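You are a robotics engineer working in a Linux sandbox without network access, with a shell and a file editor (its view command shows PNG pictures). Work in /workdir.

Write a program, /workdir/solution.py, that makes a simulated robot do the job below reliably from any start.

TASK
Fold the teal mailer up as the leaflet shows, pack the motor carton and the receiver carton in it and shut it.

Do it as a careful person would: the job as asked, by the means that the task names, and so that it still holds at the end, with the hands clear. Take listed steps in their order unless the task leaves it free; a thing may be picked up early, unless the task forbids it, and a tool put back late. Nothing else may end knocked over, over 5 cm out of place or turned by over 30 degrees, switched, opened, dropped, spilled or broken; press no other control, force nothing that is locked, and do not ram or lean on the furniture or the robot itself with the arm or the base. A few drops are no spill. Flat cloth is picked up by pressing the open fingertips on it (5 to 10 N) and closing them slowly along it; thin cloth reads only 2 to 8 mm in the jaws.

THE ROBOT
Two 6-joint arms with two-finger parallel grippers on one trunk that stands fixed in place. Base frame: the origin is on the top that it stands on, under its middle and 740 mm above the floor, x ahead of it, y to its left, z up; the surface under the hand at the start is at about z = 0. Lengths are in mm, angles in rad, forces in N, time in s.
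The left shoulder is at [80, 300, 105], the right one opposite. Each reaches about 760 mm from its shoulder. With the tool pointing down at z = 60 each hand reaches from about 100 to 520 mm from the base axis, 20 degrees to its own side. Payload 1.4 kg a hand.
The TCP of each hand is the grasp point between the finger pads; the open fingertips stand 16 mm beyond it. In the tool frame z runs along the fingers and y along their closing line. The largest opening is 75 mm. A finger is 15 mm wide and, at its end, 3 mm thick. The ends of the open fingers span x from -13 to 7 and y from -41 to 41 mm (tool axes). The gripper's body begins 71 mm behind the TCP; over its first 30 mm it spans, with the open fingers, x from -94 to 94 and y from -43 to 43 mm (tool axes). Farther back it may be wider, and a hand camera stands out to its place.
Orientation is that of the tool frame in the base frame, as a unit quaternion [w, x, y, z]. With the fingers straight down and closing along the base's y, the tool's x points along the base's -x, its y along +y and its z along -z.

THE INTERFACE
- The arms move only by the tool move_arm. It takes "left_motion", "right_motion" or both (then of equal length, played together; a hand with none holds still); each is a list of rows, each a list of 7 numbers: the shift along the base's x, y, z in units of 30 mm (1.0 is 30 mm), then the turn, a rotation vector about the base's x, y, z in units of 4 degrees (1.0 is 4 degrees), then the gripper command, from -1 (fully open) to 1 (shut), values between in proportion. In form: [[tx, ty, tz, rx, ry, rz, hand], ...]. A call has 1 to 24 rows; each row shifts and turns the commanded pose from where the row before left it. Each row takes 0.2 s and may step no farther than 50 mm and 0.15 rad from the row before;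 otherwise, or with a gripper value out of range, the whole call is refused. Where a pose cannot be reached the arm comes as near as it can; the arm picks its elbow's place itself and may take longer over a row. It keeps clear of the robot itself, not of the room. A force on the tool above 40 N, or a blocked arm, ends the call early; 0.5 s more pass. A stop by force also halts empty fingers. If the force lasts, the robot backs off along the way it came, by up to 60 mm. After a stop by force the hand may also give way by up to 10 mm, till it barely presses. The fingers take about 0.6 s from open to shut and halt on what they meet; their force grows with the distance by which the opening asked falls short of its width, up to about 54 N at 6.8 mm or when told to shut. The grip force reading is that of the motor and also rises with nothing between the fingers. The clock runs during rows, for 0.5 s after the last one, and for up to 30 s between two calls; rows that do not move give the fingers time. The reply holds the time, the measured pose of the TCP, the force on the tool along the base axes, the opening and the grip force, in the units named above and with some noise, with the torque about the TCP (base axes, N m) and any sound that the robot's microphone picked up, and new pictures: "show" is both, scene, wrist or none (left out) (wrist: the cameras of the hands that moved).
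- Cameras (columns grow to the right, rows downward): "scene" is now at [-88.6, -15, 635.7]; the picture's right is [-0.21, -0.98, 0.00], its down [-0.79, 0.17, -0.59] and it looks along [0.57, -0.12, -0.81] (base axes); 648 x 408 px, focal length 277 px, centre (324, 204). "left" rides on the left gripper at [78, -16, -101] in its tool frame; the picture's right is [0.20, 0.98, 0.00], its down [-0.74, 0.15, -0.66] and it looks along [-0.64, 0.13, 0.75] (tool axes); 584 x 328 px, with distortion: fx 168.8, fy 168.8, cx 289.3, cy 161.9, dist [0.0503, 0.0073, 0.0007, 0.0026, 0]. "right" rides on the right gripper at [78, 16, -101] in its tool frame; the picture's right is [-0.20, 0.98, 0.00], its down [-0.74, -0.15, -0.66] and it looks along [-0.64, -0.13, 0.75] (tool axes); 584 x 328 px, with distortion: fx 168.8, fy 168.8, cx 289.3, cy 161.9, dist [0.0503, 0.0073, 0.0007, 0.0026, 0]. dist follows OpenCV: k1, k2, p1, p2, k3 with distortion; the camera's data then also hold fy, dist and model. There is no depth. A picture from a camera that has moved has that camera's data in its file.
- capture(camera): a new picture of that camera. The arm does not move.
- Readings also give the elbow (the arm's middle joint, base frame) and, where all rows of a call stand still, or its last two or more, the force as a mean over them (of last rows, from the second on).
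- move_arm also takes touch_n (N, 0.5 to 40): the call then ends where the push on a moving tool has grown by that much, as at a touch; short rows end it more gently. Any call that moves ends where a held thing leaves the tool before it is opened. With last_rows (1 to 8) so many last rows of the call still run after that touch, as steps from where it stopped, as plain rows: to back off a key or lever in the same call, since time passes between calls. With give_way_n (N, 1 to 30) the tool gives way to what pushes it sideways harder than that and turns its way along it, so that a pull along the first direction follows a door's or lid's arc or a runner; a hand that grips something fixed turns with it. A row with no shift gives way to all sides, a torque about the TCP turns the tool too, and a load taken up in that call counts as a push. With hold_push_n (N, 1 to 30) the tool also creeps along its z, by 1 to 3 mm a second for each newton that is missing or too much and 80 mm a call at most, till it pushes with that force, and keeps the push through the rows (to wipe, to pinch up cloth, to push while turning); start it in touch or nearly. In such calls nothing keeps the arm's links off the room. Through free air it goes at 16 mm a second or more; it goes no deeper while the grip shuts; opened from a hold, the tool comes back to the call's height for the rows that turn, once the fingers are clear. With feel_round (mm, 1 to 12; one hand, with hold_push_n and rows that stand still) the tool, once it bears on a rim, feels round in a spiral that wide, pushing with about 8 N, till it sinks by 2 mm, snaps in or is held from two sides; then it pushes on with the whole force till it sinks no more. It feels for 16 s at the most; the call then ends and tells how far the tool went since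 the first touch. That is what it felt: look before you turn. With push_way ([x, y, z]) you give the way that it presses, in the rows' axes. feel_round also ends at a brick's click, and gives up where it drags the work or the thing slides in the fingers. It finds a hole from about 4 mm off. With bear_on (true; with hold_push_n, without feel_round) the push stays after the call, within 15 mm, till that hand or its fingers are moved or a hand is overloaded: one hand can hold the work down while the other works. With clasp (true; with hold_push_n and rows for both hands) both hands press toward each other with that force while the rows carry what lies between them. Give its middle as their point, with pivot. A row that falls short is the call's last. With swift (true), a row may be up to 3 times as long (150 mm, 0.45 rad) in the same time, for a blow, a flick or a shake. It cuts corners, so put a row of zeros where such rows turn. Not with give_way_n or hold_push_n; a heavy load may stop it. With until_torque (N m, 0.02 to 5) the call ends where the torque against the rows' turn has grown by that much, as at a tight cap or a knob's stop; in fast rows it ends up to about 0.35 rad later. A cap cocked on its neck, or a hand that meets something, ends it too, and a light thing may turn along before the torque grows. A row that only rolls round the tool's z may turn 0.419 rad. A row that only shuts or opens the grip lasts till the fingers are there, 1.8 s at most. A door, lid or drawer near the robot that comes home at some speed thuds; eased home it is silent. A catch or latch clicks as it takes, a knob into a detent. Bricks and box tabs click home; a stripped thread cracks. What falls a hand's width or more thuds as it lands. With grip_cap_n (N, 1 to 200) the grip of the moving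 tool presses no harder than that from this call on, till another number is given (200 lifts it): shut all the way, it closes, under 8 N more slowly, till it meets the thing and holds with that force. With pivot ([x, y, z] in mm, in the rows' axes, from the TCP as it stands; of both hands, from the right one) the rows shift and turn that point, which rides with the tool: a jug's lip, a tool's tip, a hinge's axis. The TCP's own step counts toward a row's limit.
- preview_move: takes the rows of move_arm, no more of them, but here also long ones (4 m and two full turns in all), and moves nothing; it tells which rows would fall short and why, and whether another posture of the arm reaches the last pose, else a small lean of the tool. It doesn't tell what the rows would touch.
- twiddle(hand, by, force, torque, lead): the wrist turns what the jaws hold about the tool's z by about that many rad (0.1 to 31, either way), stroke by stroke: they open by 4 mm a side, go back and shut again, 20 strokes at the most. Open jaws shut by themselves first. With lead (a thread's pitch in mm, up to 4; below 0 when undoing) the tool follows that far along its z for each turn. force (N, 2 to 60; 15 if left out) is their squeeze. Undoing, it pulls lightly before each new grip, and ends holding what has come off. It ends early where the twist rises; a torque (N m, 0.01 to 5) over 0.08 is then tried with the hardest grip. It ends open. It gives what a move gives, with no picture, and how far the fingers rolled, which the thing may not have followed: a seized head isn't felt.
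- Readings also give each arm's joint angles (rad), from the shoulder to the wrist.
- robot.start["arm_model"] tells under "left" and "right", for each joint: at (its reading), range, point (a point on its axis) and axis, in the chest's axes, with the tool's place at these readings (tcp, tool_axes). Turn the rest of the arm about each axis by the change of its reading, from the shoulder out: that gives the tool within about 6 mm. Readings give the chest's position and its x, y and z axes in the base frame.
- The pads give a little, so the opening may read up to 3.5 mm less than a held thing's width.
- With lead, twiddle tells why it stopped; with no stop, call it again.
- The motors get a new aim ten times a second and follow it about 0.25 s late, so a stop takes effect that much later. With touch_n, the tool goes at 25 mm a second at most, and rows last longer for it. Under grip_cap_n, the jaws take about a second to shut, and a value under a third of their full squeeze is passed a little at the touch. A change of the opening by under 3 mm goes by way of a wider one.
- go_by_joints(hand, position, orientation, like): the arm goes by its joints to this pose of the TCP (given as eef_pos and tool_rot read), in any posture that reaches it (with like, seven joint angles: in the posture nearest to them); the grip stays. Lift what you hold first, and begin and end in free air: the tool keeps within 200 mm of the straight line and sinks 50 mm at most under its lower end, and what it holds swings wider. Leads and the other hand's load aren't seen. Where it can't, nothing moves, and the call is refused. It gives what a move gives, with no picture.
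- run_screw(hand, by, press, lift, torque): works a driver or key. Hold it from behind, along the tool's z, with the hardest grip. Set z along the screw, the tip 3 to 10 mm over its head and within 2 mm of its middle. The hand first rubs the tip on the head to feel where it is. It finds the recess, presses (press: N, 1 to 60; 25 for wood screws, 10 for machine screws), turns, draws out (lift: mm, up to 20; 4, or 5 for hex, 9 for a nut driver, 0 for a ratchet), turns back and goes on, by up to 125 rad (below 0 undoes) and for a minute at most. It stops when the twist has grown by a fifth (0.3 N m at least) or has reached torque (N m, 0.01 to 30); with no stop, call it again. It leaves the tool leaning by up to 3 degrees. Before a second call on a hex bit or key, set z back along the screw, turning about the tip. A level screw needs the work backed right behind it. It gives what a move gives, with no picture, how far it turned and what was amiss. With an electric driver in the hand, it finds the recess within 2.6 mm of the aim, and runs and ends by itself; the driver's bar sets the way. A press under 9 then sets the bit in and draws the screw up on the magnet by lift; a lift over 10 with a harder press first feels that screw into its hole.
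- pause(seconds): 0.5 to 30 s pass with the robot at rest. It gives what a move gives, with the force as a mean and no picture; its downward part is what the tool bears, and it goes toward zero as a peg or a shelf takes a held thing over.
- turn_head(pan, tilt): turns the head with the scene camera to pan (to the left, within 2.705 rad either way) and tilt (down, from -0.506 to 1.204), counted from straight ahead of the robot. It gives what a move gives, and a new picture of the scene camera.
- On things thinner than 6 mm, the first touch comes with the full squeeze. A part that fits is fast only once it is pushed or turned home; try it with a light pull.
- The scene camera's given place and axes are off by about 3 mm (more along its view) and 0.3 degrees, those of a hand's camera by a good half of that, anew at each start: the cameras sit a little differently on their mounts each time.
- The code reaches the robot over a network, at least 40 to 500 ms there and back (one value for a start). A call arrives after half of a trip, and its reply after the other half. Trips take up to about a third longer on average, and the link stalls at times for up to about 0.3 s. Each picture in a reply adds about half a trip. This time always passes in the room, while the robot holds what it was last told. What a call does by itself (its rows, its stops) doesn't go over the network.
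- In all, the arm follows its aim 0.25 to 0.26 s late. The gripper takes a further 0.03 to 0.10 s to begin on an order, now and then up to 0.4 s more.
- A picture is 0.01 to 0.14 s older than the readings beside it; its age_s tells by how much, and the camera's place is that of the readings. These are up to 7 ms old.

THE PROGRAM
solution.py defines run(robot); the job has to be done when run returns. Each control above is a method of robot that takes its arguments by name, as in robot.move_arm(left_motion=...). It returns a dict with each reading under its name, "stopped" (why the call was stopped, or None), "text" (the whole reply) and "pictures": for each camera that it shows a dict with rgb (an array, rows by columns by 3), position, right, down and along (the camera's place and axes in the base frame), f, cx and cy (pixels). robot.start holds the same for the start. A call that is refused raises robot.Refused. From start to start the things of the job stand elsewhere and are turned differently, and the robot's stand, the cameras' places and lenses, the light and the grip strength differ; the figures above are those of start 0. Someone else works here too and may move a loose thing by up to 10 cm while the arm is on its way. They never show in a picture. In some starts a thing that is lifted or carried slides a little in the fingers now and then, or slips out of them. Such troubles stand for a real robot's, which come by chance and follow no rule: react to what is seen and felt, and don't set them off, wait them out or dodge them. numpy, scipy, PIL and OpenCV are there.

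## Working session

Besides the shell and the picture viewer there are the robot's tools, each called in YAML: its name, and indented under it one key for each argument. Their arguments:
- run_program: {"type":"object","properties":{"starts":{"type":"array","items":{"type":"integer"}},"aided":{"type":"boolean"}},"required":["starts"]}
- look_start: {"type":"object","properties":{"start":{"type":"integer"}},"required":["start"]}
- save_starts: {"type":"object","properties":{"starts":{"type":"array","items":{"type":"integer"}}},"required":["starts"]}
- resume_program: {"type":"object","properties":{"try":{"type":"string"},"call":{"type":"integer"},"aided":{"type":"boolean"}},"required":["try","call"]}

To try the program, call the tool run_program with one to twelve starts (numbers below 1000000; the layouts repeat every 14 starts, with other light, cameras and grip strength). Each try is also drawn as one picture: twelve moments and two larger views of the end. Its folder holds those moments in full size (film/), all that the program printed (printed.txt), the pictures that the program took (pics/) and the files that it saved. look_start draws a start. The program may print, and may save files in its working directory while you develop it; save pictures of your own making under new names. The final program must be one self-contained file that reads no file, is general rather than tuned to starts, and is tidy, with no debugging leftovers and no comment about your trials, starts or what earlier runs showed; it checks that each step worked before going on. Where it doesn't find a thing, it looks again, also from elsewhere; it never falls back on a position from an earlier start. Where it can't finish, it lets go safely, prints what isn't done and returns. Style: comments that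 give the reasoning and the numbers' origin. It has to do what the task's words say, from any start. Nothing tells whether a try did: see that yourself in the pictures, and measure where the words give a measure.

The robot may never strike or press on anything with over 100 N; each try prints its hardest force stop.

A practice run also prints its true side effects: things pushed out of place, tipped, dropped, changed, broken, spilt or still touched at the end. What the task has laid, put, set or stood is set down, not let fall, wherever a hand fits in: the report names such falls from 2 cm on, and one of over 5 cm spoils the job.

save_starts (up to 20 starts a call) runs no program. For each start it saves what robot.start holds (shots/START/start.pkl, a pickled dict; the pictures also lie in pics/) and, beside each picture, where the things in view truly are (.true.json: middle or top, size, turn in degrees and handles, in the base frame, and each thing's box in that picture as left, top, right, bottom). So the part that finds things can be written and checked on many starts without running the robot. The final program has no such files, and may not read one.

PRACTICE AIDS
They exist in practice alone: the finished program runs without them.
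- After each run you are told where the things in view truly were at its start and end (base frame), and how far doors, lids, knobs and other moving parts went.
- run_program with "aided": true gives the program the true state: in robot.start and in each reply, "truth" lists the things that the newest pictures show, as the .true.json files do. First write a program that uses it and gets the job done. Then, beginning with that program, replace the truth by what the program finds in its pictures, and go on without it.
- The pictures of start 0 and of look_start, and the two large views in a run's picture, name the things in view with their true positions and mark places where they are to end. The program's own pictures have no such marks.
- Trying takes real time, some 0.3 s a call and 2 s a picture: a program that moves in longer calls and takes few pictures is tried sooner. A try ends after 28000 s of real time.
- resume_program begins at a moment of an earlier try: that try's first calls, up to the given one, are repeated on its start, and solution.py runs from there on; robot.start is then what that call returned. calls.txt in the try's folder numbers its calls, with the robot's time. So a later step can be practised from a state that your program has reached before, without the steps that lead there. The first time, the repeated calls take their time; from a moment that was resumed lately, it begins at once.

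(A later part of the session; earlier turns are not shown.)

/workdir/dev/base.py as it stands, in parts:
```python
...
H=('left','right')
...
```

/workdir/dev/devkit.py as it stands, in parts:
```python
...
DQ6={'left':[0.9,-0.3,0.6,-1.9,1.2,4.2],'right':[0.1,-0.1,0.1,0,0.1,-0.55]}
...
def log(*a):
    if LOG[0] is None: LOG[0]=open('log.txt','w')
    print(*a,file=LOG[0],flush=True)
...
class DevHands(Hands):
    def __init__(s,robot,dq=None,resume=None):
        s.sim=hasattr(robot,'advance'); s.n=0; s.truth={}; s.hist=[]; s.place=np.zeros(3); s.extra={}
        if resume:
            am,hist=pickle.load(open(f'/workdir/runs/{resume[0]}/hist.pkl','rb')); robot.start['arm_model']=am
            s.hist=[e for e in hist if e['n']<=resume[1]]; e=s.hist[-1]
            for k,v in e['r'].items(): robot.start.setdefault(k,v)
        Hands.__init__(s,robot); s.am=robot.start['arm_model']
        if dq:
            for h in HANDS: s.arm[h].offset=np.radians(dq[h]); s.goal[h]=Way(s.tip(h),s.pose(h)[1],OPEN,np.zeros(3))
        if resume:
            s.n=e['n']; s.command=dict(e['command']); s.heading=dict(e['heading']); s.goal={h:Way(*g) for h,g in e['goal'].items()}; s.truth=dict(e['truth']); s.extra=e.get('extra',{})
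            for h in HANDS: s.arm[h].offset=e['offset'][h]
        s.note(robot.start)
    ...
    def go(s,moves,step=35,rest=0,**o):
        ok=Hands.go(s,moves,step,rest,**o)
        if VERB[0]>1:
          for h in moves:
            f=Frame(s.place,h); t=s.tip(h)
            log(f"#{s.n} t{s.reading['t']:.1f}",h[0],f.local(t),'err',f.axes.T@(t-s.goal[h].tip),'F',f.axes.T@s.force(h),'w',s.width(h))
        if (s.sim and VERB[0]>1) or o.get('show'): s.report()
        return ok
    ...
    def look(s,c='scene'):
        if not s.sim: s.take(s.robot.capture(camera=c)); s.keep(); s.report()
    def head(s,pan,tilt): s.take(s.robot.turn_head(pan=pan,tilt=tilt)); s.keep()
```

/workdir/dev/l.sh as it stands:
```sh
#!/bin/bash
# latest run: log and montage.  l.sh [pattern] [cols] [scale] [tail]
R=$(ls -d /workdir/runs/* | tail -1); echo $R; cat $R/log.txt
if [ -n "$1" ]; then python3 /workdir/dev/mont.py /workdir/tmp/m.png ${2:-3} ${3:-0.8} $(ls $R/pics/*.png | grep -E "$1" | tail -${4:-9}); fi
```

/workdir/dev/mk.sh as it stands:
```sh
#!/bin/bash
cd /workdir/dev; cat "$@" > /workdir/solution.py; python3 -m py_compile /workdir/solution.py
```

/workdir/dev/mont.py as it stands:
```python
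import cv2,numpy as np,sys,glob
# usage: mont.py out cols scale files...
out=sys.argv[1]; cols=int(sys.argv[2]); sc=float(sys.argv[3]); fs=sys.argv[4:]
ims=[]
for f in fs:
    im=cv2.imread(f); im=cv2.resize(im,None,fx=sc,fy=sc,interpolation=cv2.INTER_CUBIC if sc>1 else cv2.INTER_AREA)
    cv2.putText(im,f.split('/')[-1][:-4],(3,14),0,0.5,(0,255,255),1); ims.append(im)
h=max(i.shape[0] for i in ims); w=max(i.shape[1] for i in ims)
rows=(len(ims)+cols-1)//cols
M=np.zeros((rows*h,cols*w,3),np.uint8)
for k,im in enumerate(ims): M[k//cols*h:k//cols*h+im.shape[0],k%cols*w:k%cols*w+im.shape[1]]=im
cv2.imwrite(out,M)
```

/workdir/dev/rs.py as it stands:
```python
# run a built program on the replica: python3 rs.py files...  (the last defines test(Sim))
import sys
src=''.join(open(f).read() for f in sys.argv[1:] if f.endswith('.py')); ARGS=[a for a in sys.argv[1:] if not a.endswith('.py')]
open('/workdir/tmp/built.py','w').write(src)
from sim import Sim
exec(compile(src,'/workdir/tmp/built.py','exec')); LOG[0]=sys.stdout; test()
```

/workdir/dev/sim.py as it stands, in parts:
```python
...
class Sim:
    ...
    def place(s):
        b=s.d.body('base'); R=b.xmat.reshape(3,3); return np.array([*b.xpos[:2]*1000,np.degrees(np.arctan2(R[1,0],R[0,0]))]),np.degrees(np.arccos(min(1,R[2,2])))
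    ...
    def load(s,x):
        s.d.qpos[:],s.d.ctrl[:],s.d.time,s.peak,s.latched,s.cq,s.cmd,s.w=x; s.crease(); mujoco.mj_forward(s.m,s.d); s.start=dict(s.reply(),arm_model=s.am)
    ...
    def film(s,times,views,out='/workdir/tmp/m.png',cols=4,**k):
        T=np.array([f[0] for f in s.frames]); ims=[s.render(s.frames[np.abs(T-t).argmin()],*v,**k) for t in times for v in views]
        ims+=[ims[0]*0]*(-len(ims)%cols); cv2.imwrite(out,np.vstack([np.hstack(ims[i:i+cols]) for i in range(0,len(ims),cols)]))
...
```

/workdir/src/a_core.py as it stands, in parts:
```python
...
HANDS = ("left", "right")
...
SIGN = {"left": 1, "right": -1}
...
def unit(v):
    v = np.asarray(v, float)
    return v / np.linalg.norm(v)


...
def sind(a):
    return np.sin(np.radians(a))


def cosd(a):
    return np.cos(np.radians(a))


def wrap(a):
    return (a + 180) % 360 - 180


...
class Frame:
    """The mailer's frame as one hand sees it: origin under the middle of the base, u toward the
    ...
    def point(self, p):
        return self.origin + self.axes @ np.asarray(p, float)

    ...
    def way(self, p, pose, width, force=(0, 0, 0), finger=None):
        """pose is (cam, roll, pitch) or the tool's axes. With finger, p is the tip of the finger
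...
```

```bash
cd /workdir/dev; cat sim.py
```

```text
import os,sys,pickle,numpy as np,mujoco,cv2
from scipy.spatial import ConvexHull
from scipy.spatial.transform import Rotation as Rot
sys.path.insert(0,'/workdir/src')
from a_core import Arm,turn,turn_between,JOINTS
# box frame here: u toward lid, v left.  name:(parent,hinge point,axis,polygon)
def panels():
    P={}
    rect=lambda u0,u1,v0,v1:[(u0,v0),(u1,v0),(u1,v1),(u0,v1)]
    P['base']=(None,(0,0),None,rect(-49,49,-83,83),0)
    P['front']=('base',(-49,0),(0,1,0),rect(-109.5,-49,-80,80),160)
    P['back']=('base',(49,0),(0,-1,0),rect(49,110,-80,80),160)
    P['lid']=('back',(110,0),(0,-1,0),rect(110,203.5,-72.5,72.5),145)
    h=[(203.5,67.3),(238,67),(247,64),(253.5,58.5),(257.5,51),(259,42)]
    P['tuck']=('lid',(203.5,0),(0,-1,0),h+[(u,-v) for u,v in h[::-1]],134)
    for n,s in(('L',1),('R',-1)):
        m=lambda pts:[(u,s*v) for u,v in pts]
        ear=[(52,80),(107.3,80),(106,99),(91.5,124.3),(57,124.3),(52.5,120)]
        P[n+'fe']=('front',(0,s*79.7),(s,0,0),m([(-u,v) for u,v in ear]),55)
        P[n+'be']=('back',(0,s*79.7),(s,0,0),m(ear),55)
        P[n+'out']=('base',(0,s*83.3),(s,0,0),m(rect(-49.8,49.8,83.3,144.3)),98)
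        P[n+'top']=(n+'out',(0,s*144.3),(s,0,0),m(rect(-45.8,45.8,144.3,151)),92)
        P[n+'in']=(n+'top',(0,s*151),(s,0,0),m([(-45.8,151),(45.8,151),(42.8,209.8),(-42.8,209.8)]),92)
        P[n+'wing']=('lid',(0,s*71.4),(s,0,0),m([(113,71.5),(115,80.8),(118.6,90.5),(125.3,100.5),(132.6,108.5),(146.6,119.8),(154.3,124),(179,124),(197.5,72.5)]),85)
    return P
PAN=panels()
MY=0.85; MU=0.4
f3=lambda v:' '.join(f'{x/1000:.6f}' for x in np.ravel(v))
def cyl(a,b,r,n=10):
    a=np.array(a,float);b=np.array(b,float);d=b-a;d/=np.linalg.norm(d);e=np.cross(d,[.3,.5,.8]);e/=np.linalg.norm(e);f=np.cross(d,e)
    return np.array([p+r*(np.cos(t)*e+np.sin(t)*f) for p in(a,b) for t in np.arange(n)*2*np.pi/n])
def box(x0,x1,y0,y1,z0,z1): return np.array([(x,y,z) for x in(x0,x1) for y in(y0,y1) for z in(z0,z1)],float)
SEC=[(15.5,-4,3,3),(0,-13,7,6),(-15,-28,7,11),(-30,-48,8,17),(-45,-88,8,23),(-65,-90,10,25)]
class Sim:
    class Refused(Exception): pass
    def __init__(s,place=(230,0,0),edge=305,cartons=((220,330,0),(220,-380,0)),err=None,start=6,angles=None):
        d0=pickle.load(open(f'/workdir/shots/{start}/start.pkl','rb')); s.am=d0['arm_model']
        s.arm={h:Arm(s.am[h],np.array([0,0,105.])) for h in('left','right')}
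        s.err=err or {h:np.zeros(6) for h in s.arm}
        s.mesh={}; A=[]
        def G(name,V,col,extra=''):
            s.mesh[name]=(np.array(V,float),col); A.append(f'<mesh name="{name}" vertex="{f3(V)}"/>')
            return f'<geom name="{name}" type="mesh" mesh="{name}" {extra}/>'
        W=G('table',box(-300,edge,-700,450,-30,0),(190,205,210),'friction="1" contype="1" conaffinity="14"')+G('pole',cyl((0,0,40),(0,0,500),20),(120,90,90),'contype="1" conaffinity="14"')
        act=''
        for h,a in s.arm.items():
            ct='contype="2" conaffinity="13"' if h=='left' else 'contype="4" conaffinity="11"'
            T=lambda V:a.tcp+np.asarray(V,float)@a.R.T; pt,ax=a.points,a.axes; sg=-1 if h=='left' else 1
            out=-a.R[:,0]; k=(70,70,70); wh=(225,225,225)
            geo=[[('l1',cyl(pt[0]*[1,1,0]+[0,0,25],pt[1]+[-10,0,30],48),k)],[('l2',cyl(pt[1],pt[2],33),wh)],[('l3',cyl(pt[2]+[0,0,50],pt[3],26),wh),('el',cyl(pt[2]+[0,-40,20],pt[2]+[0,40,20],55),k)],
             [('l4',cyl(pt[3]-ax[3]*40,pt[3]+ax[3]*40,32),k),('m5',cyl(T([-72,0,-175]),T([-132,0,-175]),36),k)],[('m6',cyl(T([-44,0,-143]),T([-44,0,-200]),29),k)],
             [('body',cyl(T([-44,0,-80]),T([-44,0,-143]),29),k),('rail',T(box(-92,12,-43,43,-83,-65)),k),('mot',T(box(-90,-70,-18,18,-106,-83)),k),('stalk',cyl(T([-20,0,-119]),T([85,16*sg,-114]),7,6),k),('cam',T(cyl([78,16*sg,-101],[96,19*sg,-122],19,6)),k)]]
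            x=''
            for i in range(6):
                x+=f'<body name="{h}{i}" gravcomp="1"><inertial pos="{f3(pt[min(i+1,5)])}" mass="{[.5,1,1,.4,.4,.5][i]}" diaginertia=".002 .002 .002"/><joint name="{h}{i}" pos="{f3(pt[i])}" axis="{f3(ax[i]*1000)}" ref="{a.at[i]}" armature="{[.03,.03,.03,.004,.004,.004][i]}" damping="{[5,5,5,1,1,1][i]}" frictionloss="{[.35,.84,.9,.11,.087,.05][i]}" solreffriction="0.004 1" solimpfriction="0.99 0.999 0.001"/>'
                for n,V,c in geo[i]: x+=G(h+'_'+n,V,c,ct)
                act+=f'<position name="{h}{i}" joint="{h}{i}" kp="{[80,80,80,10,10,10][i]}"/>'
            for n,y in(('a',1),('b',-1)):
                x+=f'<body name="{h}f{n}" gravcomp="1"><inertial pos="{f3(a.tcp)}" mass=".1" diaginertia="1e-4 1e-4 1e-4"/><joint name="{h}f{n}" type="slide" axis="{f3(a.R[:,1]*y*1000)}" armature="0.5" damping="120"/>'
                for j in range(5):
                    V=[(xx,y*yy,z-(1.5 if j==0 and z>10 else 0)) for z,x0,x1,t in SEC[j:j+2] for xx in(x0,x1) for yy in(0.6,t+0.6)]
                    x+=G(f'{h}_f{n}{j}',T(V),(60,60,60),ct+' friction="0.3"')
                x+=G(f'{h}_pad{n}',T([(xx,y*yy,z) for z,x0,x1 in((15.7,-4,3),(-20,-22,7)) for xx in(x0,x1) for yy in(0,2.5)]),(30,30,140),ct+' friction="1.1" priority="2" condim="4"')+'</body>'
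                act+=f'<position name="{h}f{n}" joint="{h}f{n}" kp="16000" forcerange="-54 54"/>'
            W+=x+'</body>'*6
        def pan(n):
            par,hp,axis,poly,wid=PAN[n]; V=[(u,v,z) for u,v in poly for z in(0,3)]
            x=f'<body name="{n}"'+(f' pos="{f3([place[0],place[1],0])}" euler="0 0 {np.radians(place[2])}"><freejoint name="box"/>' if par is None else f'><joint name="{n}" pos="{f3([*hp,1.5])}" axis="{f3(np.array(axis)*1000)}" range="-1.6 3.08" armature="2e-5" damping="{wid*1.5e-5}" frictionloss="{0.1*MY*wid/1000}"/>')
            x+=G(n,V,(150,160,30),f'density="170" friction="{MU}" priority="1" contype="8" conaffinity="15"')
            return x+''.join(pan(c) for c in PAN if PAN[c][0]==n)+'</body>'
        W+=pan('base')
        for n,c,sz,col in(('receiver',cartons[0],(35,23,17),(200,90,30)),('motor',cartons[1],(31,22,20),(40,120,240))):
            W+=f'<body name="{n}" pos="{f3([c[0],c[1],c[3] if len(c)>3 else 0])}" euler="0 0 {np.radians(c[2])}"><freejoint/>'+G(n,box(-sz[0],sz[0],-sz[1],sz[1],0,sz[2]),col,'mass="0.04" friction="0.4" priority="1" contype="8" conaffinity="15"')+'</body>'
        ex=''.join(f'<exclude body1="{n}out" body2="{n}in"/>' for n in 'LR')
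        eq=''.join(f'<joint joint1="{h}fa" joint2="{h}fb" solref="0.004 1"/>' for h in s.arm)
        xml=f'<mujoco><compiler angle="radian"/><option timestep="0.002" integrator="implicitfast" cone="elliptic" impratio="20"><flag multiccd="enable"/></option><default><geom solref="0.004 1" solimp="0.98 0.999 0.001"/></default><asset>{"".join(A)}</asset><worldbody>{W}</worldbody><contact>{ex}</contact><equality>{eq}</equality><actuator>{act}</actuator></mujoco>'
        s.m=m=mujoco.MjModel.from_xml_string(xml); s.d=d=mujoco.MjData(m)
        s.hn=[n for n in PAN if PAN[n][0]]; s.hj=np.array([m.joint(n).id for n in s.hn]); s.hq=m.jnt_qposadr[s.hj]; s.My=np.array([MY*PAN[n][4]/1000 for n in s.hn]); s.peak=np.zeros(len(s.hn)); s.low=np.zeros(len(s.hn))
        for n,a in (angles or {}).items(): i=s.hn.index(n); d.qpos[s.hq[i]]=np.radians(a); s.peak[i]=np.radians(a)/0.53
        s.qa={h:[m.joint(f'{h}{i}').qposadr[0] for i in range(6)] for h in s.arm}; s.ua={h:[m.actuator(f'{h}{i}').id for i in range(6)] for h in s.arm}
        s.cq={}; s.cmd={}; s.w={}
        for h,a in s.arm.items():
            s.cq[h]=a.at.copy(); s.cmd[h]=a.pose(a.at); s.w[h]=75.; d.qpos[s.qa[h]]=a.at+s.err[h]; d.ctrl[s.ua[h]]=a.at+s.err[h]
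            for n in 'ab': d.joint(f'{h}f{n}').qpos=.0375; d.actuator(f'{h}f{n}').ctrl=.0375
        s.faces={}
        for n,(V,c) in s.mesh.items():
            Hh=ConvexHull(V); fs={}
            for sim,e in zip(Hh.simplices,Hh.equations): fs.setdefault(tuple(np.round(e,2)),set()).update(sim)
            out=[]
            for e,idx in fs.items():
                idx=list(idx); nrm=np.array(e[:3]); Q=V[idx]-V[idx].mean(0); a=Q[0]/np.linalg.norm(Q[0]); out.append((np.array(idx)[np.argsort(np.arctan2(Q@np.cross(nrm,a),Q@a))],nrm))
            s.faces[n]=out
        s.gn=[m.geom(i).name for i in range(m.ngeom)]; s.frames=[]; s.touch={}; s.latched={'L':False,'R':False}; s.cap=54
        s.advance(0.3,{}); s.start=dict(s.reply(),arm_model=s.am)
    def crease(s):
        q=s.d.qpos[s.hq]; s.peak=np.maximum(s.peak,q); y=np.radians(10)
        rest=np.clip((s.peak-y)*1.0,0,0.53*s.peak); k=s.My*np.minimum(1+0.1*s.peak,9)/np.maximum(s.peak-rest,y)
        s.m.jnt_stiffness[s.hj]=k; s.m.qpos_spring[s.hq]=rest
        for n in 'LR':
            i=[s.hn.index(n+x) for x in('out','top','in')]
            if not s.latched[n] and abs(q[i[0]]-1.57)<.15 and q[i[1]]+q[i[2]]>3.06: s.latched[n]=True; s.touch['click '+n]=1
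            if s.latched[n]: s.m.jnt_stiffness[s.hj[i]]=2; s.m.qpos_spring[s.hq[i]]=1.571
    def advance(s,T,tg):
        d=s.d; n=int(T/0.01+.5); u0=d.ctrl.copy(); u1=u0.copy(); f=np.zeros(6)
        for h,q in tg.items(): u1[s.ua[h]]=q+s.err[h]
        for i in range(n):
            for h in s.arm:
                d.ctrl[s.ua[h]]=(u0+(u1-u0)*(i+1)/n)[s.ua[h]]
                for c in 'ab': a=d.actuator(f'{h}f{c}'); a.ctrl+=np.clip((s.w[h]/2000 if s.w[h]>0.1 else -.0034)-a.ctrl,-.000625,.000625)
            s.crease(); mujoco.mj_step(s.m,d,5)
            if i%5==4:
                F={}
                for j,(a,b) in enumerate(d.contact.geom):
                    a,b=sorted((s.gn[a],s.gn[b]),key=lambda x:'_' not in x)
                    if '_' in a:
                        mujoco.mj_contactForce(s.m,d,j,f); k=(a[0]+a[a.index('_'):]).replace('pada','pad').replace('padb','pad').replace('_fa','_f').replace('_fb','_f')+'/'+b; F[k]=F.get(k,0)+f[0]
                for k,v in F.items(): s.touch[k]=max(s.touch.get(k,0),v)
    def place(s):
        b=s.d.body('base'); R=b.xmat.reshape(3,3); return np.array([*b.xpos[:2]*1000,np.degrees(np.arctan2(R[1,0],R[0,0]))]),np.degrees(np.arccos(min(1,R[2,2])))
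    def angles(s): return dict(zip(s.hn,np.degrees(s.d.qpos[s.hq])))
    def reply(s):
        r={'stopped':None,'text':'','t':s.d.time,'chest position':[0,0,105.],'pictures':{}}
        for h,a in s.arm.items():
            q=s.d.qpos[s.qa[h]]-s.err[h]; p,R=a.pose(q); x,y,z,w=Rot.from_matrix(R).as_quat()
            r.update({h+'_eef_pos':p,h+'_tool_rot':[w,x,y,z],h+'_joint angles':[q[0],q[1],0,*q[2:]],h+'_width':max(0,round(2000*s.d.joint(h+'fa').qpos[0],1))})
        return r
    def move_arm(s,left_motion=None,right_motion=None,grip_cap_n=None,**kw):
        M={h:v for h,v in(('left',left_motion),('right',right_motion)) if v}
        for h in M:
            if grip_cap_n:
                for c in 'ab': s.m.actuator(f'{h}f{c}').forcerange=np.array([-1,1])*min(54,grip_cap_n)
        for i in range(len(next(iter(M.values())))):
            for h,rows in M.items():
                r=np.array(rows[i]); p,R=s.cmd[h]; s.cmd[h]=(p+30*r[:3],turn(np.radians(4*r[3:6]))@R); s.cq[h]=s.arm[h].solve(*s.cmd[h],s.cq[h])[0]; s.w[h]=(1-r[6])*37.5
            s.advance(0.2,{h:s.cq[h] for h in M}); s.snap()
        s.advance(0.3,{}); s.snap(); return s.reply()
    def turn_head(s,**k): return s.reply()
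    def capture(s,**k): return s.reply()
    def pause(s,seconds): s.advance(seconds,{}); return s.reply()
    def snap(s): s.frames.append((s.d.time,s.d.xpos.copy()*1000,s.d.xmat.copy()))
    def save(s): return (s.d.qpos.copy(),s.d.ctrl.copy(),s.d.time,s.peak.copy(),dict(s.latched),dict(s.cq),dict(s.cmd),dict(s.w))
    def load(s,x):
        s.d.qpos[:],s.d.ctrl[:],s.d.time,s.peak,s.latched,s.cq,s.cmd,s.w=x; s.crease(); mujoco.mj_forward(s.m,s.d); s.start=dict(s.reply(),arm_model=s.am)
    def render(s,fr,az,el,c=(230,0,70),sc=1.0,size=(380,300),hide=()):
        t,xp,xm=fr; al=-np.array([np.cos(np.radians(el))*np.cos(np.radians(az)),np.cos(np.radians(el))*np.sin(np.radians(az)),np.sin(np.radians(el))]); ri=np.array([-np.sin(np.radians(az)),np.cos(np.radians(az)),0]); dn=np.cross(al,ri); C=np.array([ri,dn,al])
        w,h=size; im=np.full((h,w,3),255,np.uint8); Z=np.full((h,w),1e9); L=np.array([-.4,.3,.85])
        for n,(V,col) in s.mesh.items():
            if n=='pole' or n[-3:] in('_l1','_l2','_el','_l3') or any(n.startswith(x) for x in hide): continue
            b=s.m.geom(n).bodyid[0]; R=xm[b].reshape(3,3); X=(V@R.T+xp[b]-c)@C.T*sc+[w/2,h/2,0]
            for idx,nr in s.faces[n]:
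                nw=R@nr; nc=C@nw
                if nc[2]>-0.02: continue
                Q=X[idx]; x0,y0=np.maximum(np.floor(Q[:,:2].min(0)).astype(int),0); x1,y1=np.minimum(np.ceil(Q[:,:2].max(0)).astype(int)+1,[w,h])
                if x1<=x0 or y1<=y0: continue
                mk=np.zeros((y1-y0,x1-x0),np.uint8); pts=np.round((Q[:,:2]-[x0,y0])*16).astype(np.int32); cv2.fillConvexPoly(mk,pts,1,8,4); cv2.polylines(mk,[pts],True,2,1,8,4)
                yy,xx=np.mgrid[y0:y1,x0:x1]; z=np.clip(Q[0,2]-(nc[0]*(xx-Q[0,0])+nc[1]*(yy-Q[0,1]))/nc[2],Q[:,2].min(),Q[:,2].max()); k=(mk>0)&(z<Z[y0:y1,x0:x1]); Z[y0:y1,x0:x1][k]=z[k]
                cc=np.clip(np.array(col)*(0.85+0.35*(nw@L))+25,0,255); im[y0:y1,x0:x1][k]=cc; im[y0:y1,x0:x1][k&(mk==2)]=cc*0.6
        cv2.putText(im,f'{t:.1f}',(2,12),0,0.45,(0,0,255),1); return im
    def film(s,times,views,out='/workdir/tmp/m.png',cols=4,**k):
        T=np.array([f[0] for f in s.frames]); ims=[s.render(s.frames[np.abs(T-t).argmin()],*v,**k) for t in times for v in views]
        ims+=[ims[0]*0]*(-len(ims)%cols); cv2.imwrite(out,np.vstack([np.hstack(ims[i:i+cols]) for i in range(0,len(ims),cols)]))
if __name__=='__main__':
    import time
    s=Sim(); t=time.time(); s.move_arm(left_motion=[[-.3,-.7,0,0,0,0,1]]*10); print(time.time()-t,s.place(),s.angles(),s.touch); s.film([2.6],[(180,40),(90,5)],cols=2,sc=0.8)
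```

View /workdir/start0/pics/000_scene.png

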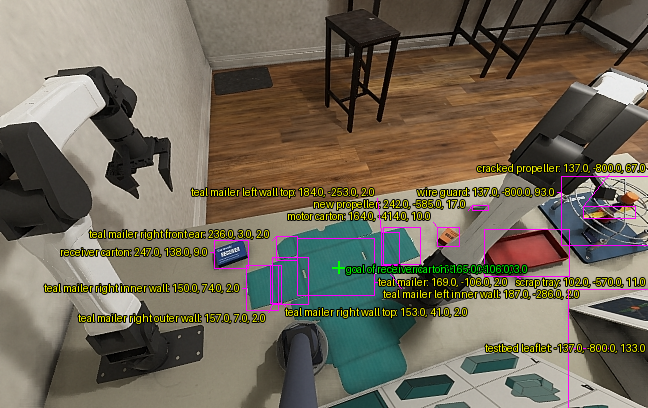

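```bash
cd /workdir; ls runs; ls shots/6/pics; python3 -c "
import json,pickle
for n in range(14):
    import glob
    f=sorted(glob.glob(f'shots/{n}/pics/*scene*.true.json'))[0]
    d=json.load(open(f))
    d=d if isinstance(d,list) else d.get('things',d)
    s=''
    for t in d:
        if t['name'] in ('teal mailer',) or 'carton' in t['name']:
            s+=' | %s %s %s'%(t['name'][:8],[round(x) for x in t['centre'][:2]],round(t['yaw']))
    print(n,s)
"; cat dev/flat.py
```

```text
002_start1
003_start4
004_start4
005_start4
006_start6
007_start6
008_start6
009_start6
010_start6
011_start6
012_start6
013_start6
014_start6
015_start6
016_start6
017_start6
018_start6
019_start6
020_start6
021_start6
022_start6
000_left.json
000_left.png
000_left.true.json
000_right.json
000_right.png
000_right.true.json
000_scene.json
000_scene.png
000_scene.true.json
0  | teal mai [169, -106] 96 | motor ca [164, -414] 34 | receiver [247, 138] -79
1  | teal mai [231, -61] 87 | motor ca [257, -393] 126 | receiver [197, 214] -83
2  | teal mai [168, -101] 112 | motor ca [224, -439] -119 | receiver [6, 126] -68
3  | teal mai [175, -112] 53 | motor ca [293, -361] -180 | receiver [257, 241] -106
4  | teal mai [282, -81] 55 | motor ca [251, -448] -119 | receiver [308, 159] 37
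5  | teal mai [183, -43] 79 | motor ca [268, -310] -176 | receiver [253, 306] 109
6  | teal mai [261, -83] 99 | motor ca [277, -357] -53 | receiver [250, 218] -4
7  | teal mai [168, -59] 61 | motor ca [264, -241] -136 | receiver [101, 179] 1
8  | teal mai [206, -107] 95 | motor ca [228, -418] 145 | receiver [1, 131] 98
9  | teal mai [197, -100] 127 | motor ca [221, -440] -150 | receiver [170, 207] -2
10  | teal mai [226, -113] 106 | motor ca [203, -392] 64 | receiver [222, 181] -170
11  | teal mai [190, -40] 84 | motor ca [250, -351] -55 | receiver [37, 153] 164
12  | teal mai [149, -77] 98 | motor ca [210, -409] -162 | receiver [193, 229] 131
13  | teal mai [195, -122] 102 | motor ca [192, -415] 43 | receiver [89, 165] 155
import numpy as np,cv2
from scipy.ndimage import map_coordinates
from scipy.optimize import least_squares
from scipy.spatial.transform import Rotation as Rot
def rv(v): return Rot.from_rotvec(v).as_matrix()
HALF=[(99,0),(100.4,5.2),(104.3,9.1),(109.5,10.5),(109.5,80),(107.3,80),(106,99),(91.5,124.3),(57,124.3),(52.5,120),(52,80),(49.8,83),(49.8,144.3),(45.8,144.3),(42.8,209.8),(0,209.8),
(-42.8,209.8),(-45.8,144.3),(-49.8,144.3),(-49.8,83),(-52,80),(-52.5,120),(-57,124.3),(-91.5,124.3),(-106,99),(-107.3,80),(-110,80),(-110,72),(-113,71.5),(-115,80.8),(-118.6,90.5),(-125.3,100.5),(-132.6,108.5),(-146.6,119.8),(-154.3,124),(-179,124),(-197.5,72.5),(-204,72.5),(-204,67.3),(-238,67),(-247,64),(-253.5,58.5),(-257.5,51),(-259,42),(-259,0)]
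SKIP={9,10,11,18,19,20,26,27,4,12,17,36,37}
def samples(step=6):
    P=[];N=[];I=[]
    for s in(1,-1):
        for i in range(len(HALF)-1):
            if i in SKIP and i not in (9,11,18,20): continue
            a=np.array(HALF[i])*[1,s]; b=np.array(HALF[i+1])*[1,s]
            if i in(9,20): continue
            if i==11: a=np.array([49.8,127*s])
            if i==18: b=np.array([-49.8,127*s])
            if i==14: b=np.array([12,209.8*s])
            if i==15: a=np.array([-12,209.8*s])
            L=np.linalg.norm(b-a); t=(b-a)/L; n=max(1,int(L/step))
            for k in range(n): P.append([*(a+(b-a)*(k+.5)/n),3]); N.append([t[1]*s,-t[0]*s,0]); I.append(i)
    return np.array(P),np.array(N),np.array(I)
def proj(c,Rc,pc,P):
    d=(P-pc)@Rc; z=np.maximum(d[:,2],1e-3); x=d[:,0]/z; y=d[:,1]/z
    if 'dist' in c:
        k1,k2,p1,p2,k3=c['dist']; r2=x*x+y*y; g=1+k1*r2+k2*r2*r2
        x,y=x*g+2*p1*x*y+p2*(r2+2*x*x),y*g+p1*(r2+2*y*y)+2*p2*x*y
    return np.stack([c['cx']+c['f']*x,c['cy']+c['f']*y],-1)+OFF
OFF=-0.5
def camR(c):
    R=np.column_stack([c['right'],c['down'],c['along']]); U,_,V=np.linalg.svd(R); return U@V
def maps(rgb):
    f=cv2.GaussianBlur(rgb.astype(np.float32),(0,0),0.6)
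    return f[...,1]-f[...,0],f[...,1]
def find(c,M,Rc,pc,P,N,rad):
    C,G=M
    a=proj(c,Rc,pc,P); n0=proj(c,Rc,pc,P+N*0.5)-a; t=proj(c,Rc,pc,P+np.cross([0,0,1],N)*0.5)-a
    t/=np.linalg.norm(t,axis=1)[:,None]+1e-9; n=np.c_[t[:,1],-t[:,0]]; n*=np.sign((n*n0).sum(1))[:,None]
    s=np.arange(-rad-3,rad+3.01,0.5)
    X=a[:,None]+n[:,None]*s[None,:,None]
    h,w=C.shape
    ins=(X[...,0]>1)&(X[...,0]<w-2)&(X[...,1]>1)&(X[...,1]<h-2)
    cc=map_coordinates(C,[X[...,1],X[...,0]],order=1,mode='nearest'); gg=map_coordinates(G,[X[...,1],X[...,0]],order=1,mode='nearest')
    te=cc/(2*gg-cc+8)
    k=np.arange(6,len(s)-6)
    g=cc[:,k-2]-cc[:,k+2]
    ok=(te[:,k-5]>0.16)&(te[:,k+6]<0.08)&(gg[:,k+6]>0.75*gg[:,k-5])&ins[:,k-6]&ins[:,k+6]
    sc=np.where(ok,g/(gg[:,k-5]+5)*np.exp(-0.5*(s[k]/rad)**2),-1)
    j=sc.argmax(1); i=np.arange(len(P)); good=sc[i,j]>0.08
    kk=k[j]; gm=lambda o:cc[i,kk+o-2]-cc[i,kk+o+2]
    den=gm(-1)-2*gm(0)+gm(1); off=np.clip(np.where(den<-1e-6,0.5*(gm(-1)-gm(1))/np.minimum(den,-1e-6),0),-1,1)
    q=a+n*(s[kk]+0.5*off)[:,None]
    good&=((P-pc)@Rc[:,2]>30)&(np.linalg.norm(n0,axis=1)>0.1)
    return good,q,n
def fitcam(c,P,N,rads=(25,18,12,7,4,3,3)):
    M=maps(c['rgb']); R0=camR(c); p0=np.array(c['position']); x=np.zeros(6)
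    for rad in rads:
        g,q,n=find(c,M,rv(x[3:]/200)@R0,p0+x[:3],P,N,rad)
        f=lambda x:np.r_[((proj(c,rv(x[3:]/200)@R0,p0+x[:3],P[g])-q[g])*n[g]).sum(1),x*(0.3 if rad>10 else 0.02)]
        r=least_squares(f,x,loss='soft_l1' if rad>5 else 'cauchy',f_scale=max(0.5,rad/6)); x=r.x
    e=r.fun[:-6]
    return rv(x[3:]/200)@R0,p0+x[:3],x,e,g,q,n
```

```bash
cd /workdir; ls runs/022_start6 runs/022_start6/film; grep -ril "spares" runs start0 shots 2>/dev/null | head; cat runs/022_start6/printed.txt | head -20; cat runs/022_start6/calls.txt | head -40
```

```text
runs/022_start6:
calls.txt
film
film.png
grip.pkl
hist.pkl
log.txt
pics
printed.txt
solution.py

runs/022_start6/film:
00_0s.png
01_5s.png
02_5s.png
03_10s.png
04_14s.png
05_14s.png
06_17s.png
07_17s.png
08_22s.png
09_25s.png
10_25s.png
11_25s.png
1 2.8 s move_arm
2 4.6 s turn_head
3 7.0 s move_arm
4 10.5 s move_arm
5 13.4 s move_arm
6 14.0 s capture
7 16.4 s move_arm
8 16.8 s capture
9 21.2 s move_arm
10 21.7 s capture
11 24.3 s move_arm
12 24.8 s capture
```

```bash
cd /workdir/dev; cat > x1.py <<'EOF'
def stroke(H,goal,pose,N=3.,r=75,mu=0.5):
    now=H.place; spin=wrap(goal[2]-now[2])
    mid=lambda p:Frame(p,'left').point([50,0,0])
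    c0,c1=mid(now),mid(goal); ways={}
    def pos(h,k):
        a=90*SIGN[h]+spin*(k-.5); return c0+k*(c1-c0)+r*np.array([cosd(a),sind(a),0])
    def at(h,k,z,F=0,drag=0):
        p=pos(h,k); w=Frame((p[0],p[1],0),h).way((0,0,z),pose,0,(0,0,-F))
        w.force=w.force+drag*F*unit(pos(h,k+.01)-p); return w
    H.go({h:at(h,0,30) for h in HANDS})
    H.go({h:[at(h,0,8),at(h,0,3,N)] for h in HANDS},step=12,rest=1)
    H.go({h:[at(h,k,3,N,mu) for k in np.linspace(0,1,9)[1:]] for h in HANDS},step=15,rest=1)
    H.go({h:[at(h,1,3),at(h,1,30)] for h in HANDS},step=15)
    H.look()
def body(H):
    H.head(0,1.2)
    H.go({h:Frame((260,0,0),h).way((0,170,90),(180,20,0),0) for h in HANDS})
    for pose,N in (((180,18,0),3),((110,0,20),3),((180,18,0),6)):
        yaw=H.place[2]-60
        c=np.array([250,-45.])-50*np.array([cosd(yaw),sind(yaw)])
        log('goal',c,yaw); stroke(H,(*c,yaw),pose,N)
def run(robot): body(DevHands(robot,DQ6))
def test():
    S=Sim((261,-83,189),405); body(DevHands(S)); S.film([5.5,8,12,15,20,23],[(180,50)],cols=3,sc=0.7)
EOF
python3 rs.py ../src/a_core.py devkit.py x1.py | grep -v '^#'; ./mk.sh ../src/a_core.py devkit.py x1.py
```

```text
     [ 261.  -83. -171.] tilt 0  | 
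goal [281.5 -83.9] -231.0000066202916
     [ 261.  -83. -171.] tilt 0  | 
     [ 261.  -83. -171.] tilt 0  | l_pad/back:9 r_pad/base:14
     [292.5 -76.6 156.9] tilt 0  | l_pad/back:16 r_pad/base:14 r_pad/back:10 l_pad/Rbe:6 l_pad/Rout:7
     [292.5 -76.6 156.9] tilt 0  | l_pad/Rout:3 r_pad/back:2
goal [256.  -94.6] 96.85780025341722
     [292.5 -76.6 156.9] tilt 0  | 
     [292.5 -76.6 156.9] tilt 0  | l_pad/lid:9 r_pad/base:9
     [291.3 -86.  137.6] tilt 0  | l_pad/lid:13 r_pad/base:17 l_pad/back:16
     [291.3 -86.  137.6] tilt 0  | l_pad/back:3 r_pad/base:3
goal [239.3 -93.8] 77.6208894576184
     [291.3 -86.  137.6] tilt 0  | 
     [291.3 -86.  137.6] tilt 0  | l_pad/lid:10 r_pad/base:10
     [277.  -94.9 111.3] tilt 0  | l_pad/lid:21 r_pad/base:22
     [277.  -94.9 111.2] tilt 0  | l_pad/lid:6 r_pad/base:7
```

run_program:
  starts: [6]
  aided: true

```text
start 6: the program crashed; ended at 0 s after 1 calls; force stops 0; side effects: none; picture: runs/023_start6/film.png
truly, at the start (base frame, mm): teal mailer middle [261.0, -83.0, 2.0], turned 99.0 degrees; motor carton middle [277.0, -357.0, 10.0], turned -53.0 degrees; teal mailer inside top [257.0, -84.0, 3.0], turned 99.0 degrees; receiver carton middle [250.0, 218.0, 9.0], turned -4.0 degrees; teal mailer left inner wall middle [288.0, -262.0, 2.0], turned to -0.0 degrees (shut 90.0, open 0.0); teal mailer left front ear middle [353.0, -171.0, 2.0], turned to -0.0 degrees (shut 90.0, open 0.0); teal mailer left wall top middle [283.0, -229.0, 2.0], turned to -0.0 degrees (shut 90.0, open 0.0); teal mailer left outer wall middle [278.0, -196.0, 2.0], turned to -0.0 degrees (shut 90.0, open 0.0); teal mailer left back ear middle [199.0, -195.0, 2.0], turned to 0.0 degrees (shut 90.0, open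 0.0); teal mailer front wall middle [339.0, -71.0, 2.0], turned to 0.0 degrees (shut 90.0, open 0.0); teal mailer right inner wall middle [233.0, 96.0, 2.0], turned to -0.0 degrees (shut 90.0, open 0.0); teal mailer right front ear middle [322.0, 29.0, 2.0], turned to -0.0 degrees (shut 90.0, open 0.0); teal mailer right wall top middle [238.0, 63.0, 2.0], turned to -0.0 degrees (shut 90.0, open 0.0); teal mailer left lid wing middle [120.0, -200.0, 2.0], turned to 0.0 degrees (shut 90.0, open 0.0); teal mailer back wall middle [182.0, -95.0, 2.0], turned to -0.0 degrees (shut 90.0, open 0.0); teal mailer right outer wall middle [243.0, 30.0, 2.0], turned to -0.0 degrees (shut 90.0, open 0.0)
truly, at the end (base frame, mm): teal mailer middle [261.0, -83.0, 2.0], turned 99.0 degrees; motor carton middle [277.0, -357.0, 10.0], turned -53.0 degrees; teal mailer inside top [257.0, -84.0, 3.0], turned 99.0 degrees; receiver carton middle [250.0, 218.0, 9.0], turned -4.0 degrees; teal mailer left inner wall middle [288.0, -262.0, 2.0], turned to -0.0 degrees (shut 90.0, open 0.0); teal mailer left front ear middle [353.0, -171.0, 2.0], turned to -0.0 degrees (shut 90.0, open 0.0); teal mailer left wall top middle [283.0, -229.0, 2.0], turned to -0.0 degrees (shut 90.0, open 0.0); teal mailer left outer wall middle [278.0, -196.0, 2.0], turned to -0.0 degrees (shut 90.0, open 0.0); teal mailer left back ear middle [199.0, -195.0, 2.0], turned to 0.0 degrees (shut 90.0, open 0.0); teal mailer front wall middle [339.0, -71.0, 2.0], turned to 0.0 degrees (shut 90.0, open 0.0); teal mailer right inner wall middle [233.0, 96.0, 2.0], turned to -0.0 degrees (shut 90.0, open 0.0); teal mailer right front ear middle [322.0, 29.0, 2.0], turned to -0.0 degrees (shut 90.0, open 0.0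); teal mailer right wall top middle [238.0, 63.0, 2.0], turned to -0.0 degrees (shut 90.0, open 0.0); teal mailer left lid wing middle [120.0, -200.0, 2.0], turned to 0.0 degrees (shut 90.0, open 0.0); teal mailer back wall middle [182.0, -95.0, 2.0], turned to -0.0 degrees (shut 90.0, open 0.0); teal mailer right outer wall middle [243.0, 30.0, 2.0], turned to -0.0 degrees (shut 90.0, open 0.0)
truly, parts that move: teal mailer left inner wall turns from 90 (shut) to 0 (open) degrees: -0 at the start, -0 to -0 on the way, -0 at the end; teal mailer left front ear turns from 90 (shut) to 0 (open) degrees: -0 at the start, -0 to -0 on the way, -0 at the end; teal mailer left wall top turns from 90 (shut) to 0 (open) degrees: -0 at the start, -0 to -0 on the way, -0 at the end; teal mailer left outer wall turns from 90 (shut) to 0 (open) degrees: -0 at the start, -0 to -0 on the way, -0 at the end; teal mailer left back ear turns from 90 (shut) to 0 (open) degrees: 0 at the start, 0 to 0 on the way, 0 at the end; teal mailer front wall turns from 90 (shut) to 0 (open) degrees: 0 at the start, 0 to 0 on the way, 0 at the end; teal mailer right inner wall turns from 90 (shut) to 0 (open) degrees: -0 at the start, -0 to -0 on the way, -0 at the end; teal mailer right front ear turns from 90 (shut) to 0 (open) degrees: -0 at the start, -0 to -0 on the way, -0 at the end
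Traceback (most recent call last):
  File "solution.py", line 364, in run
    def run(robot): body(DevHands(robot,DQ6))
                         ~~~~~~~~^^^^^^^^^^^
  File "solution.py", line 303, in __init__
    s.note(robot.start)
    ~~~~~~^^^^^^^^^^^^^
  File "solution.py", line 306, in note
    if s.sim: s.place=s.robot.place()[0]
                      ~~~~~~~~~~~~~^^
Refused: no such method
```

```bash
cd /workdir/dev; sed -i "s/s.sim=hasattr(robot,'advance')/s.sim=type(robot).__name__=='Sim'/" devkit.py; ./mk.sh ../src/a_core.py devkit.py x1.py
```

```text
(no output)
```

run_program:
  starts: [6]
  aided: true

```text
start 6: the program ran to its end; ended at 35 s after 17 calls; force stops 0; side effects: none; picture: runs/024_start6/film.png
truly, at the start (base frame, mm): teal mailer middle [261.0, -83.0, 2.0], turned 99.0 degrees; motor carton middle [277.0, -357.0, 10.0], turned -53.0 degrees; teal mailer inside top [257.0, -84.0, 3.0], turned 99.0 degrees; receiver carton middle [250.0, 218.0, 9.0], turned -4.0 degrees; teal mailer left inner wall middle [288.0, -262.0, 2.0], turned to -0.0 degrees (shut 90.0, open 0.0); teal mailer left front ear middle [353.0, -171.0, 2.0], turned to -0.0 degrees (shut 90.0, open 0.0); teal mailer left wall top middle [283.0, -229.0, 2.0], turned to -0.0 degrees (shut 90.0, open 0.0); teal mailer left outer wall middle [278.0, -196.0, 2.0], turned to -0.0 degrees (shut 90.0, open 0.0); teal mailer left back ear middle [199.0, -195.0, 2.0], turned to 0.0 degrees (shut 90.0, open 0.0); teal mailer front wall middle [339.0, -71.0, 2.0], turned to 0.0 degrees (shut 90.0, open 0.0); teal mailer right inner wall middle [233.0, 96.0, 2.0], turned to -0.0 degrees (shut 90.0, open 0.0); teal mailer right front ear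 middle [322.0, 29.0, 2.0], turned to -0.0 degrees (shut 90.0, open 0.0); teal mailer right wall top middle [238.0, 63.0, 2.0], turned to -0.0 degrees (shut 90.0, open 0.0); teal mailer left lid wing middle [120.0, -200.0, 2.0], turned to 0.0 degrees (shut 90.0, open 0.0); teal mailer back wall middle [182.0, -95.0, 2.0], turned to -0.0 degrees (shut 90.0, open 0.0); teal mailer right outer wall middle [243.0, 30.0, 2.0], turned to -0.0 degrees (shut 90.0, open 0.0)
truly, at the end (base frame, mm): teal mailer middle [261.0, -87.0, 2.0], turned 27.0 degrees; motor carton middle [277.0, -357.0, 10.0], turned -53.0 degrees; teal mailer inside top [259.0, -83.0, 3.0], turned 27.0 degrees; receiver carton middle [250.0, 218.0, 9.0], turned -4.0 degrees; teal mailer right back ear middle [316.0, 29.0, 2.0], turned to 0.4 degrees (shut 90.0, open 0.0); teal mailer left outer wall middle [159.0, -138.0, 2.0], turned to 0.0 degrees (shut 90.0, open 0.0); teal mailer right lid wing middle [274.0, 96.0, 2.0], turned to 0.3 degrees (shut 90.0, open 0.0); teal mailer back wall middle [225.0, -15.0, 2.0], turned to -0.0 degrees (shut 90.0, open 0.0); teal mailer left front ear middle [205.0, -202.0, 2.0], turned to 0.1 degrees (shut 90.0, open 0.0); teal mailer left wall top middle [129.0, -153.0, 2.0], turned to 0.0 degrees (shut 90.0, open 0.0); teal mailer front wall middle [296.0, -157.0, 2.0], turned to 0.2 degrees (shut 90.0, open 0.0); teal mailer left back ear middle [135.0, -63.0, 2.0], turned to 0.4 degrees (shut 90.0, open 0.0); teal mailer lid middle [190.0, 54.0, 2.0], turned to 0.0 degrees (shut 90.0, open 0.0); teal mailer right outer wall middle [362.0, -35.0, 2.0], turned to 0.1 degrees (shut 90.0, open 0.0); teal mailer right wall top middle [393.0, -20.0, 2.0],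 turned to -0.0 degrees (shut 90.0, open 0.0); teal mailer left inner wall middle [99.0, -168.0, 2.0], turned to 0.0 degrees (shut 90.0, open 0.0)
truly, parts that move: teal mailer left inner wall turns from 90 (shut) to 0 (open) degrees: -0 at the start, -0 to -0 on the way, 0 at the end; teal mailer left front ear turns from 90 (shut) to 0 (open) degrees: -0 at the start, -0 to 0.1 on the way, 0.1 at the end; teal mailer left wall top turns from 90 (shut) to 0 (open) degrees: -0 at the start, -0 to -0 on the way, 0 at the end; teal mailer left outer wall turns from 90 (shut) to 0 (open) degrees: -0 at the start, -0 to -0 on the way, 0 at the end; teal mailer left back ear turns from 90 (shut) to 0 (open) degrees: 0 at the start, 0 to 0.4 on the way, 0.4 at the end; teal mailer front wall turns from 90 (shut) to 0 (open) degrees: 0 at the start, 0 to 0.2 on the way, 0.2 at the end; teal mailer right inner wall turns from 90 (shut) to 0 (open) degrees: -0 at the start, -0 to -0 on the way, 0 at the end; teal mailer right front ear turns from 90 (shut) to 0 (open) degrees: -0 at the start, -0 to 0.2 on the way, 0.2 at the end
```

```bash
cd /workdir/dev; ./l.sh scene 2 0.8 4
```

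```text
/workdir/runs/024_start6
#2 t4.0 l [ -38.5 -247.5   89.6] err [ 0.1  2.6 -0.4] F [-0.8 -1.6  3.5] w 0.0
#2 t4.0 r [ 15.3 -85.2  88.5] err [ 0.7  0.6 -1.5] F [-0.  -1.   2.3] w 0.0
goal [281.5 -83.9] -231.0
#3 t6.4 l [ 73.6 -71.2  28.5] err [-3.3 -1.2 -1.5] F [ 1.2  1.  -3. ] w 0.0
#3 t6.4 r [ 24.  -69.9  32.6] err [0.9 0.1 2.6] F [-0.2  0.5 -1.4] w 0.0
#4 t8.2 l [ 75.6 -73.8   2.7] err [-1.3 -3.8 -0.3] F [ 0.7  1.2 -4.4] w 0.0
#4 t8.2 r [ 25.8 -71.6   2.5] err [ 2.7 -1.6 -0.5] F [-0.4 -0.  -1.7] w 0.0
#5 t12.0 l [ 14.8 -91.4   2.1] err [ 2.   2.1 -0.9] F [-1.7 -1.5 -1.7] w 0.0
#5 t12.0 r [ 53.2 -47.4   3.6] err [-3.5  2.6  0.6] F [ 1.1  0.8 -2.1] w 0.0
#6 t13.6 l [ 15.4 -91.5  29.5] err [ 2.5  1.9 -0.5] F [-0.3 -0.7  0.3] w 0.0
#6 t13.6 r [ 55.9 -50.9  28.8] err [-0.8 -0.9 -1.2] F [ 0. -0.  1.] w 0.0
     [279. -74. 167.] tilt 0  
goal [264.6 -92.8] 107.0
#8 t17.6 l [101.1 -54.7  29.6] err [-0.1  0.1 -0.4] F [-0.1 -0.   0.2] w 0.0
#8 t17.6 r [ -0.3 -55.3  29.4] err [ 0.9 -0.5 -0.6] F [ 0.  -0.3  0.1] w 0.0
#9 t19.4 l [101.5 -56.3   4.2] err [ 0.3 -1.5  1.2] F [-0.4  0.7 -4.3] w 0.0
#9 t19.4 r [  1.2 -57.1   4.7] err [ 2.4 -2.2  1.7] F [-0.4  0.8 -5.2] w 0.0
#10 t22.2 l [ 58.4 -79.4   3.9] err [8.6 5.8 0.9] F [-3.1 -1.5 -4.7] w 0.0
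#10 t22.2 r [ 25.2 -59.4   5.5] err [-6.3  4.3  2.5] F [ 2.9  0.1 -4. ] w 0.0
#11 t23.9 l [ 52.7 -80.6  28.8] err [ 3.   4.5 -1.2] F [-0.1 -1.1  0.4] w 0.0
#11 t23.9 r [ 26.3 -62.9  30.1] err [-5.2  0.9  0.1] F [1.2 0.  0.1] w 0.0
     [276. -78. 143.] tilt 0  
goal [243.9 -94.6] 83.0
#13 t27.9 l [118.5 -30.8  28.9] err [-0.5 -1.5 -1.1] F [ 0.   0.5 -0.7] w 0.0
#13 t27.9 r [-19.8 -28.   28.6] err [-0.7  1.3 -1.4] F [-0.2 -0.4  1.3] w 0.0
#14 t29.9 l [122.7 -32.    1.8] err [ 3.7 -2.7 -1.2] F [-0.3  0.8 -6.6] w 0.0
#14 t29.9 r [-19.2 -32.9   2.3] err [-0.1 -3.6 -0.7] F [ 0.2  0.4 -5.8] w 0.0
#15 t32.7 l [ 88.1 -68.1   1.5] err [ 4.9  4.1 -1.5] F [-2.7 -2.4 -6. ] w 0.0
#15 t32.7 r [  0.6 -48.6   3.4] err [-1.   5.   0.4] F [ 3.1 -1.8 -6.2] w 0.0
#16 t34.5 l [ 83.6 -71.4  31.2] err [0.4 0.8 1.2] F [-0.7  0.2 -1.9] w 0.0
#16 t34.5 r [  0.4 -54.5  31.1] err [-1.1 -0.9  1.1] F [ 0.5  0.2 -0.4] w 0.0
     [261. -87. 117.] tilt 0  
```

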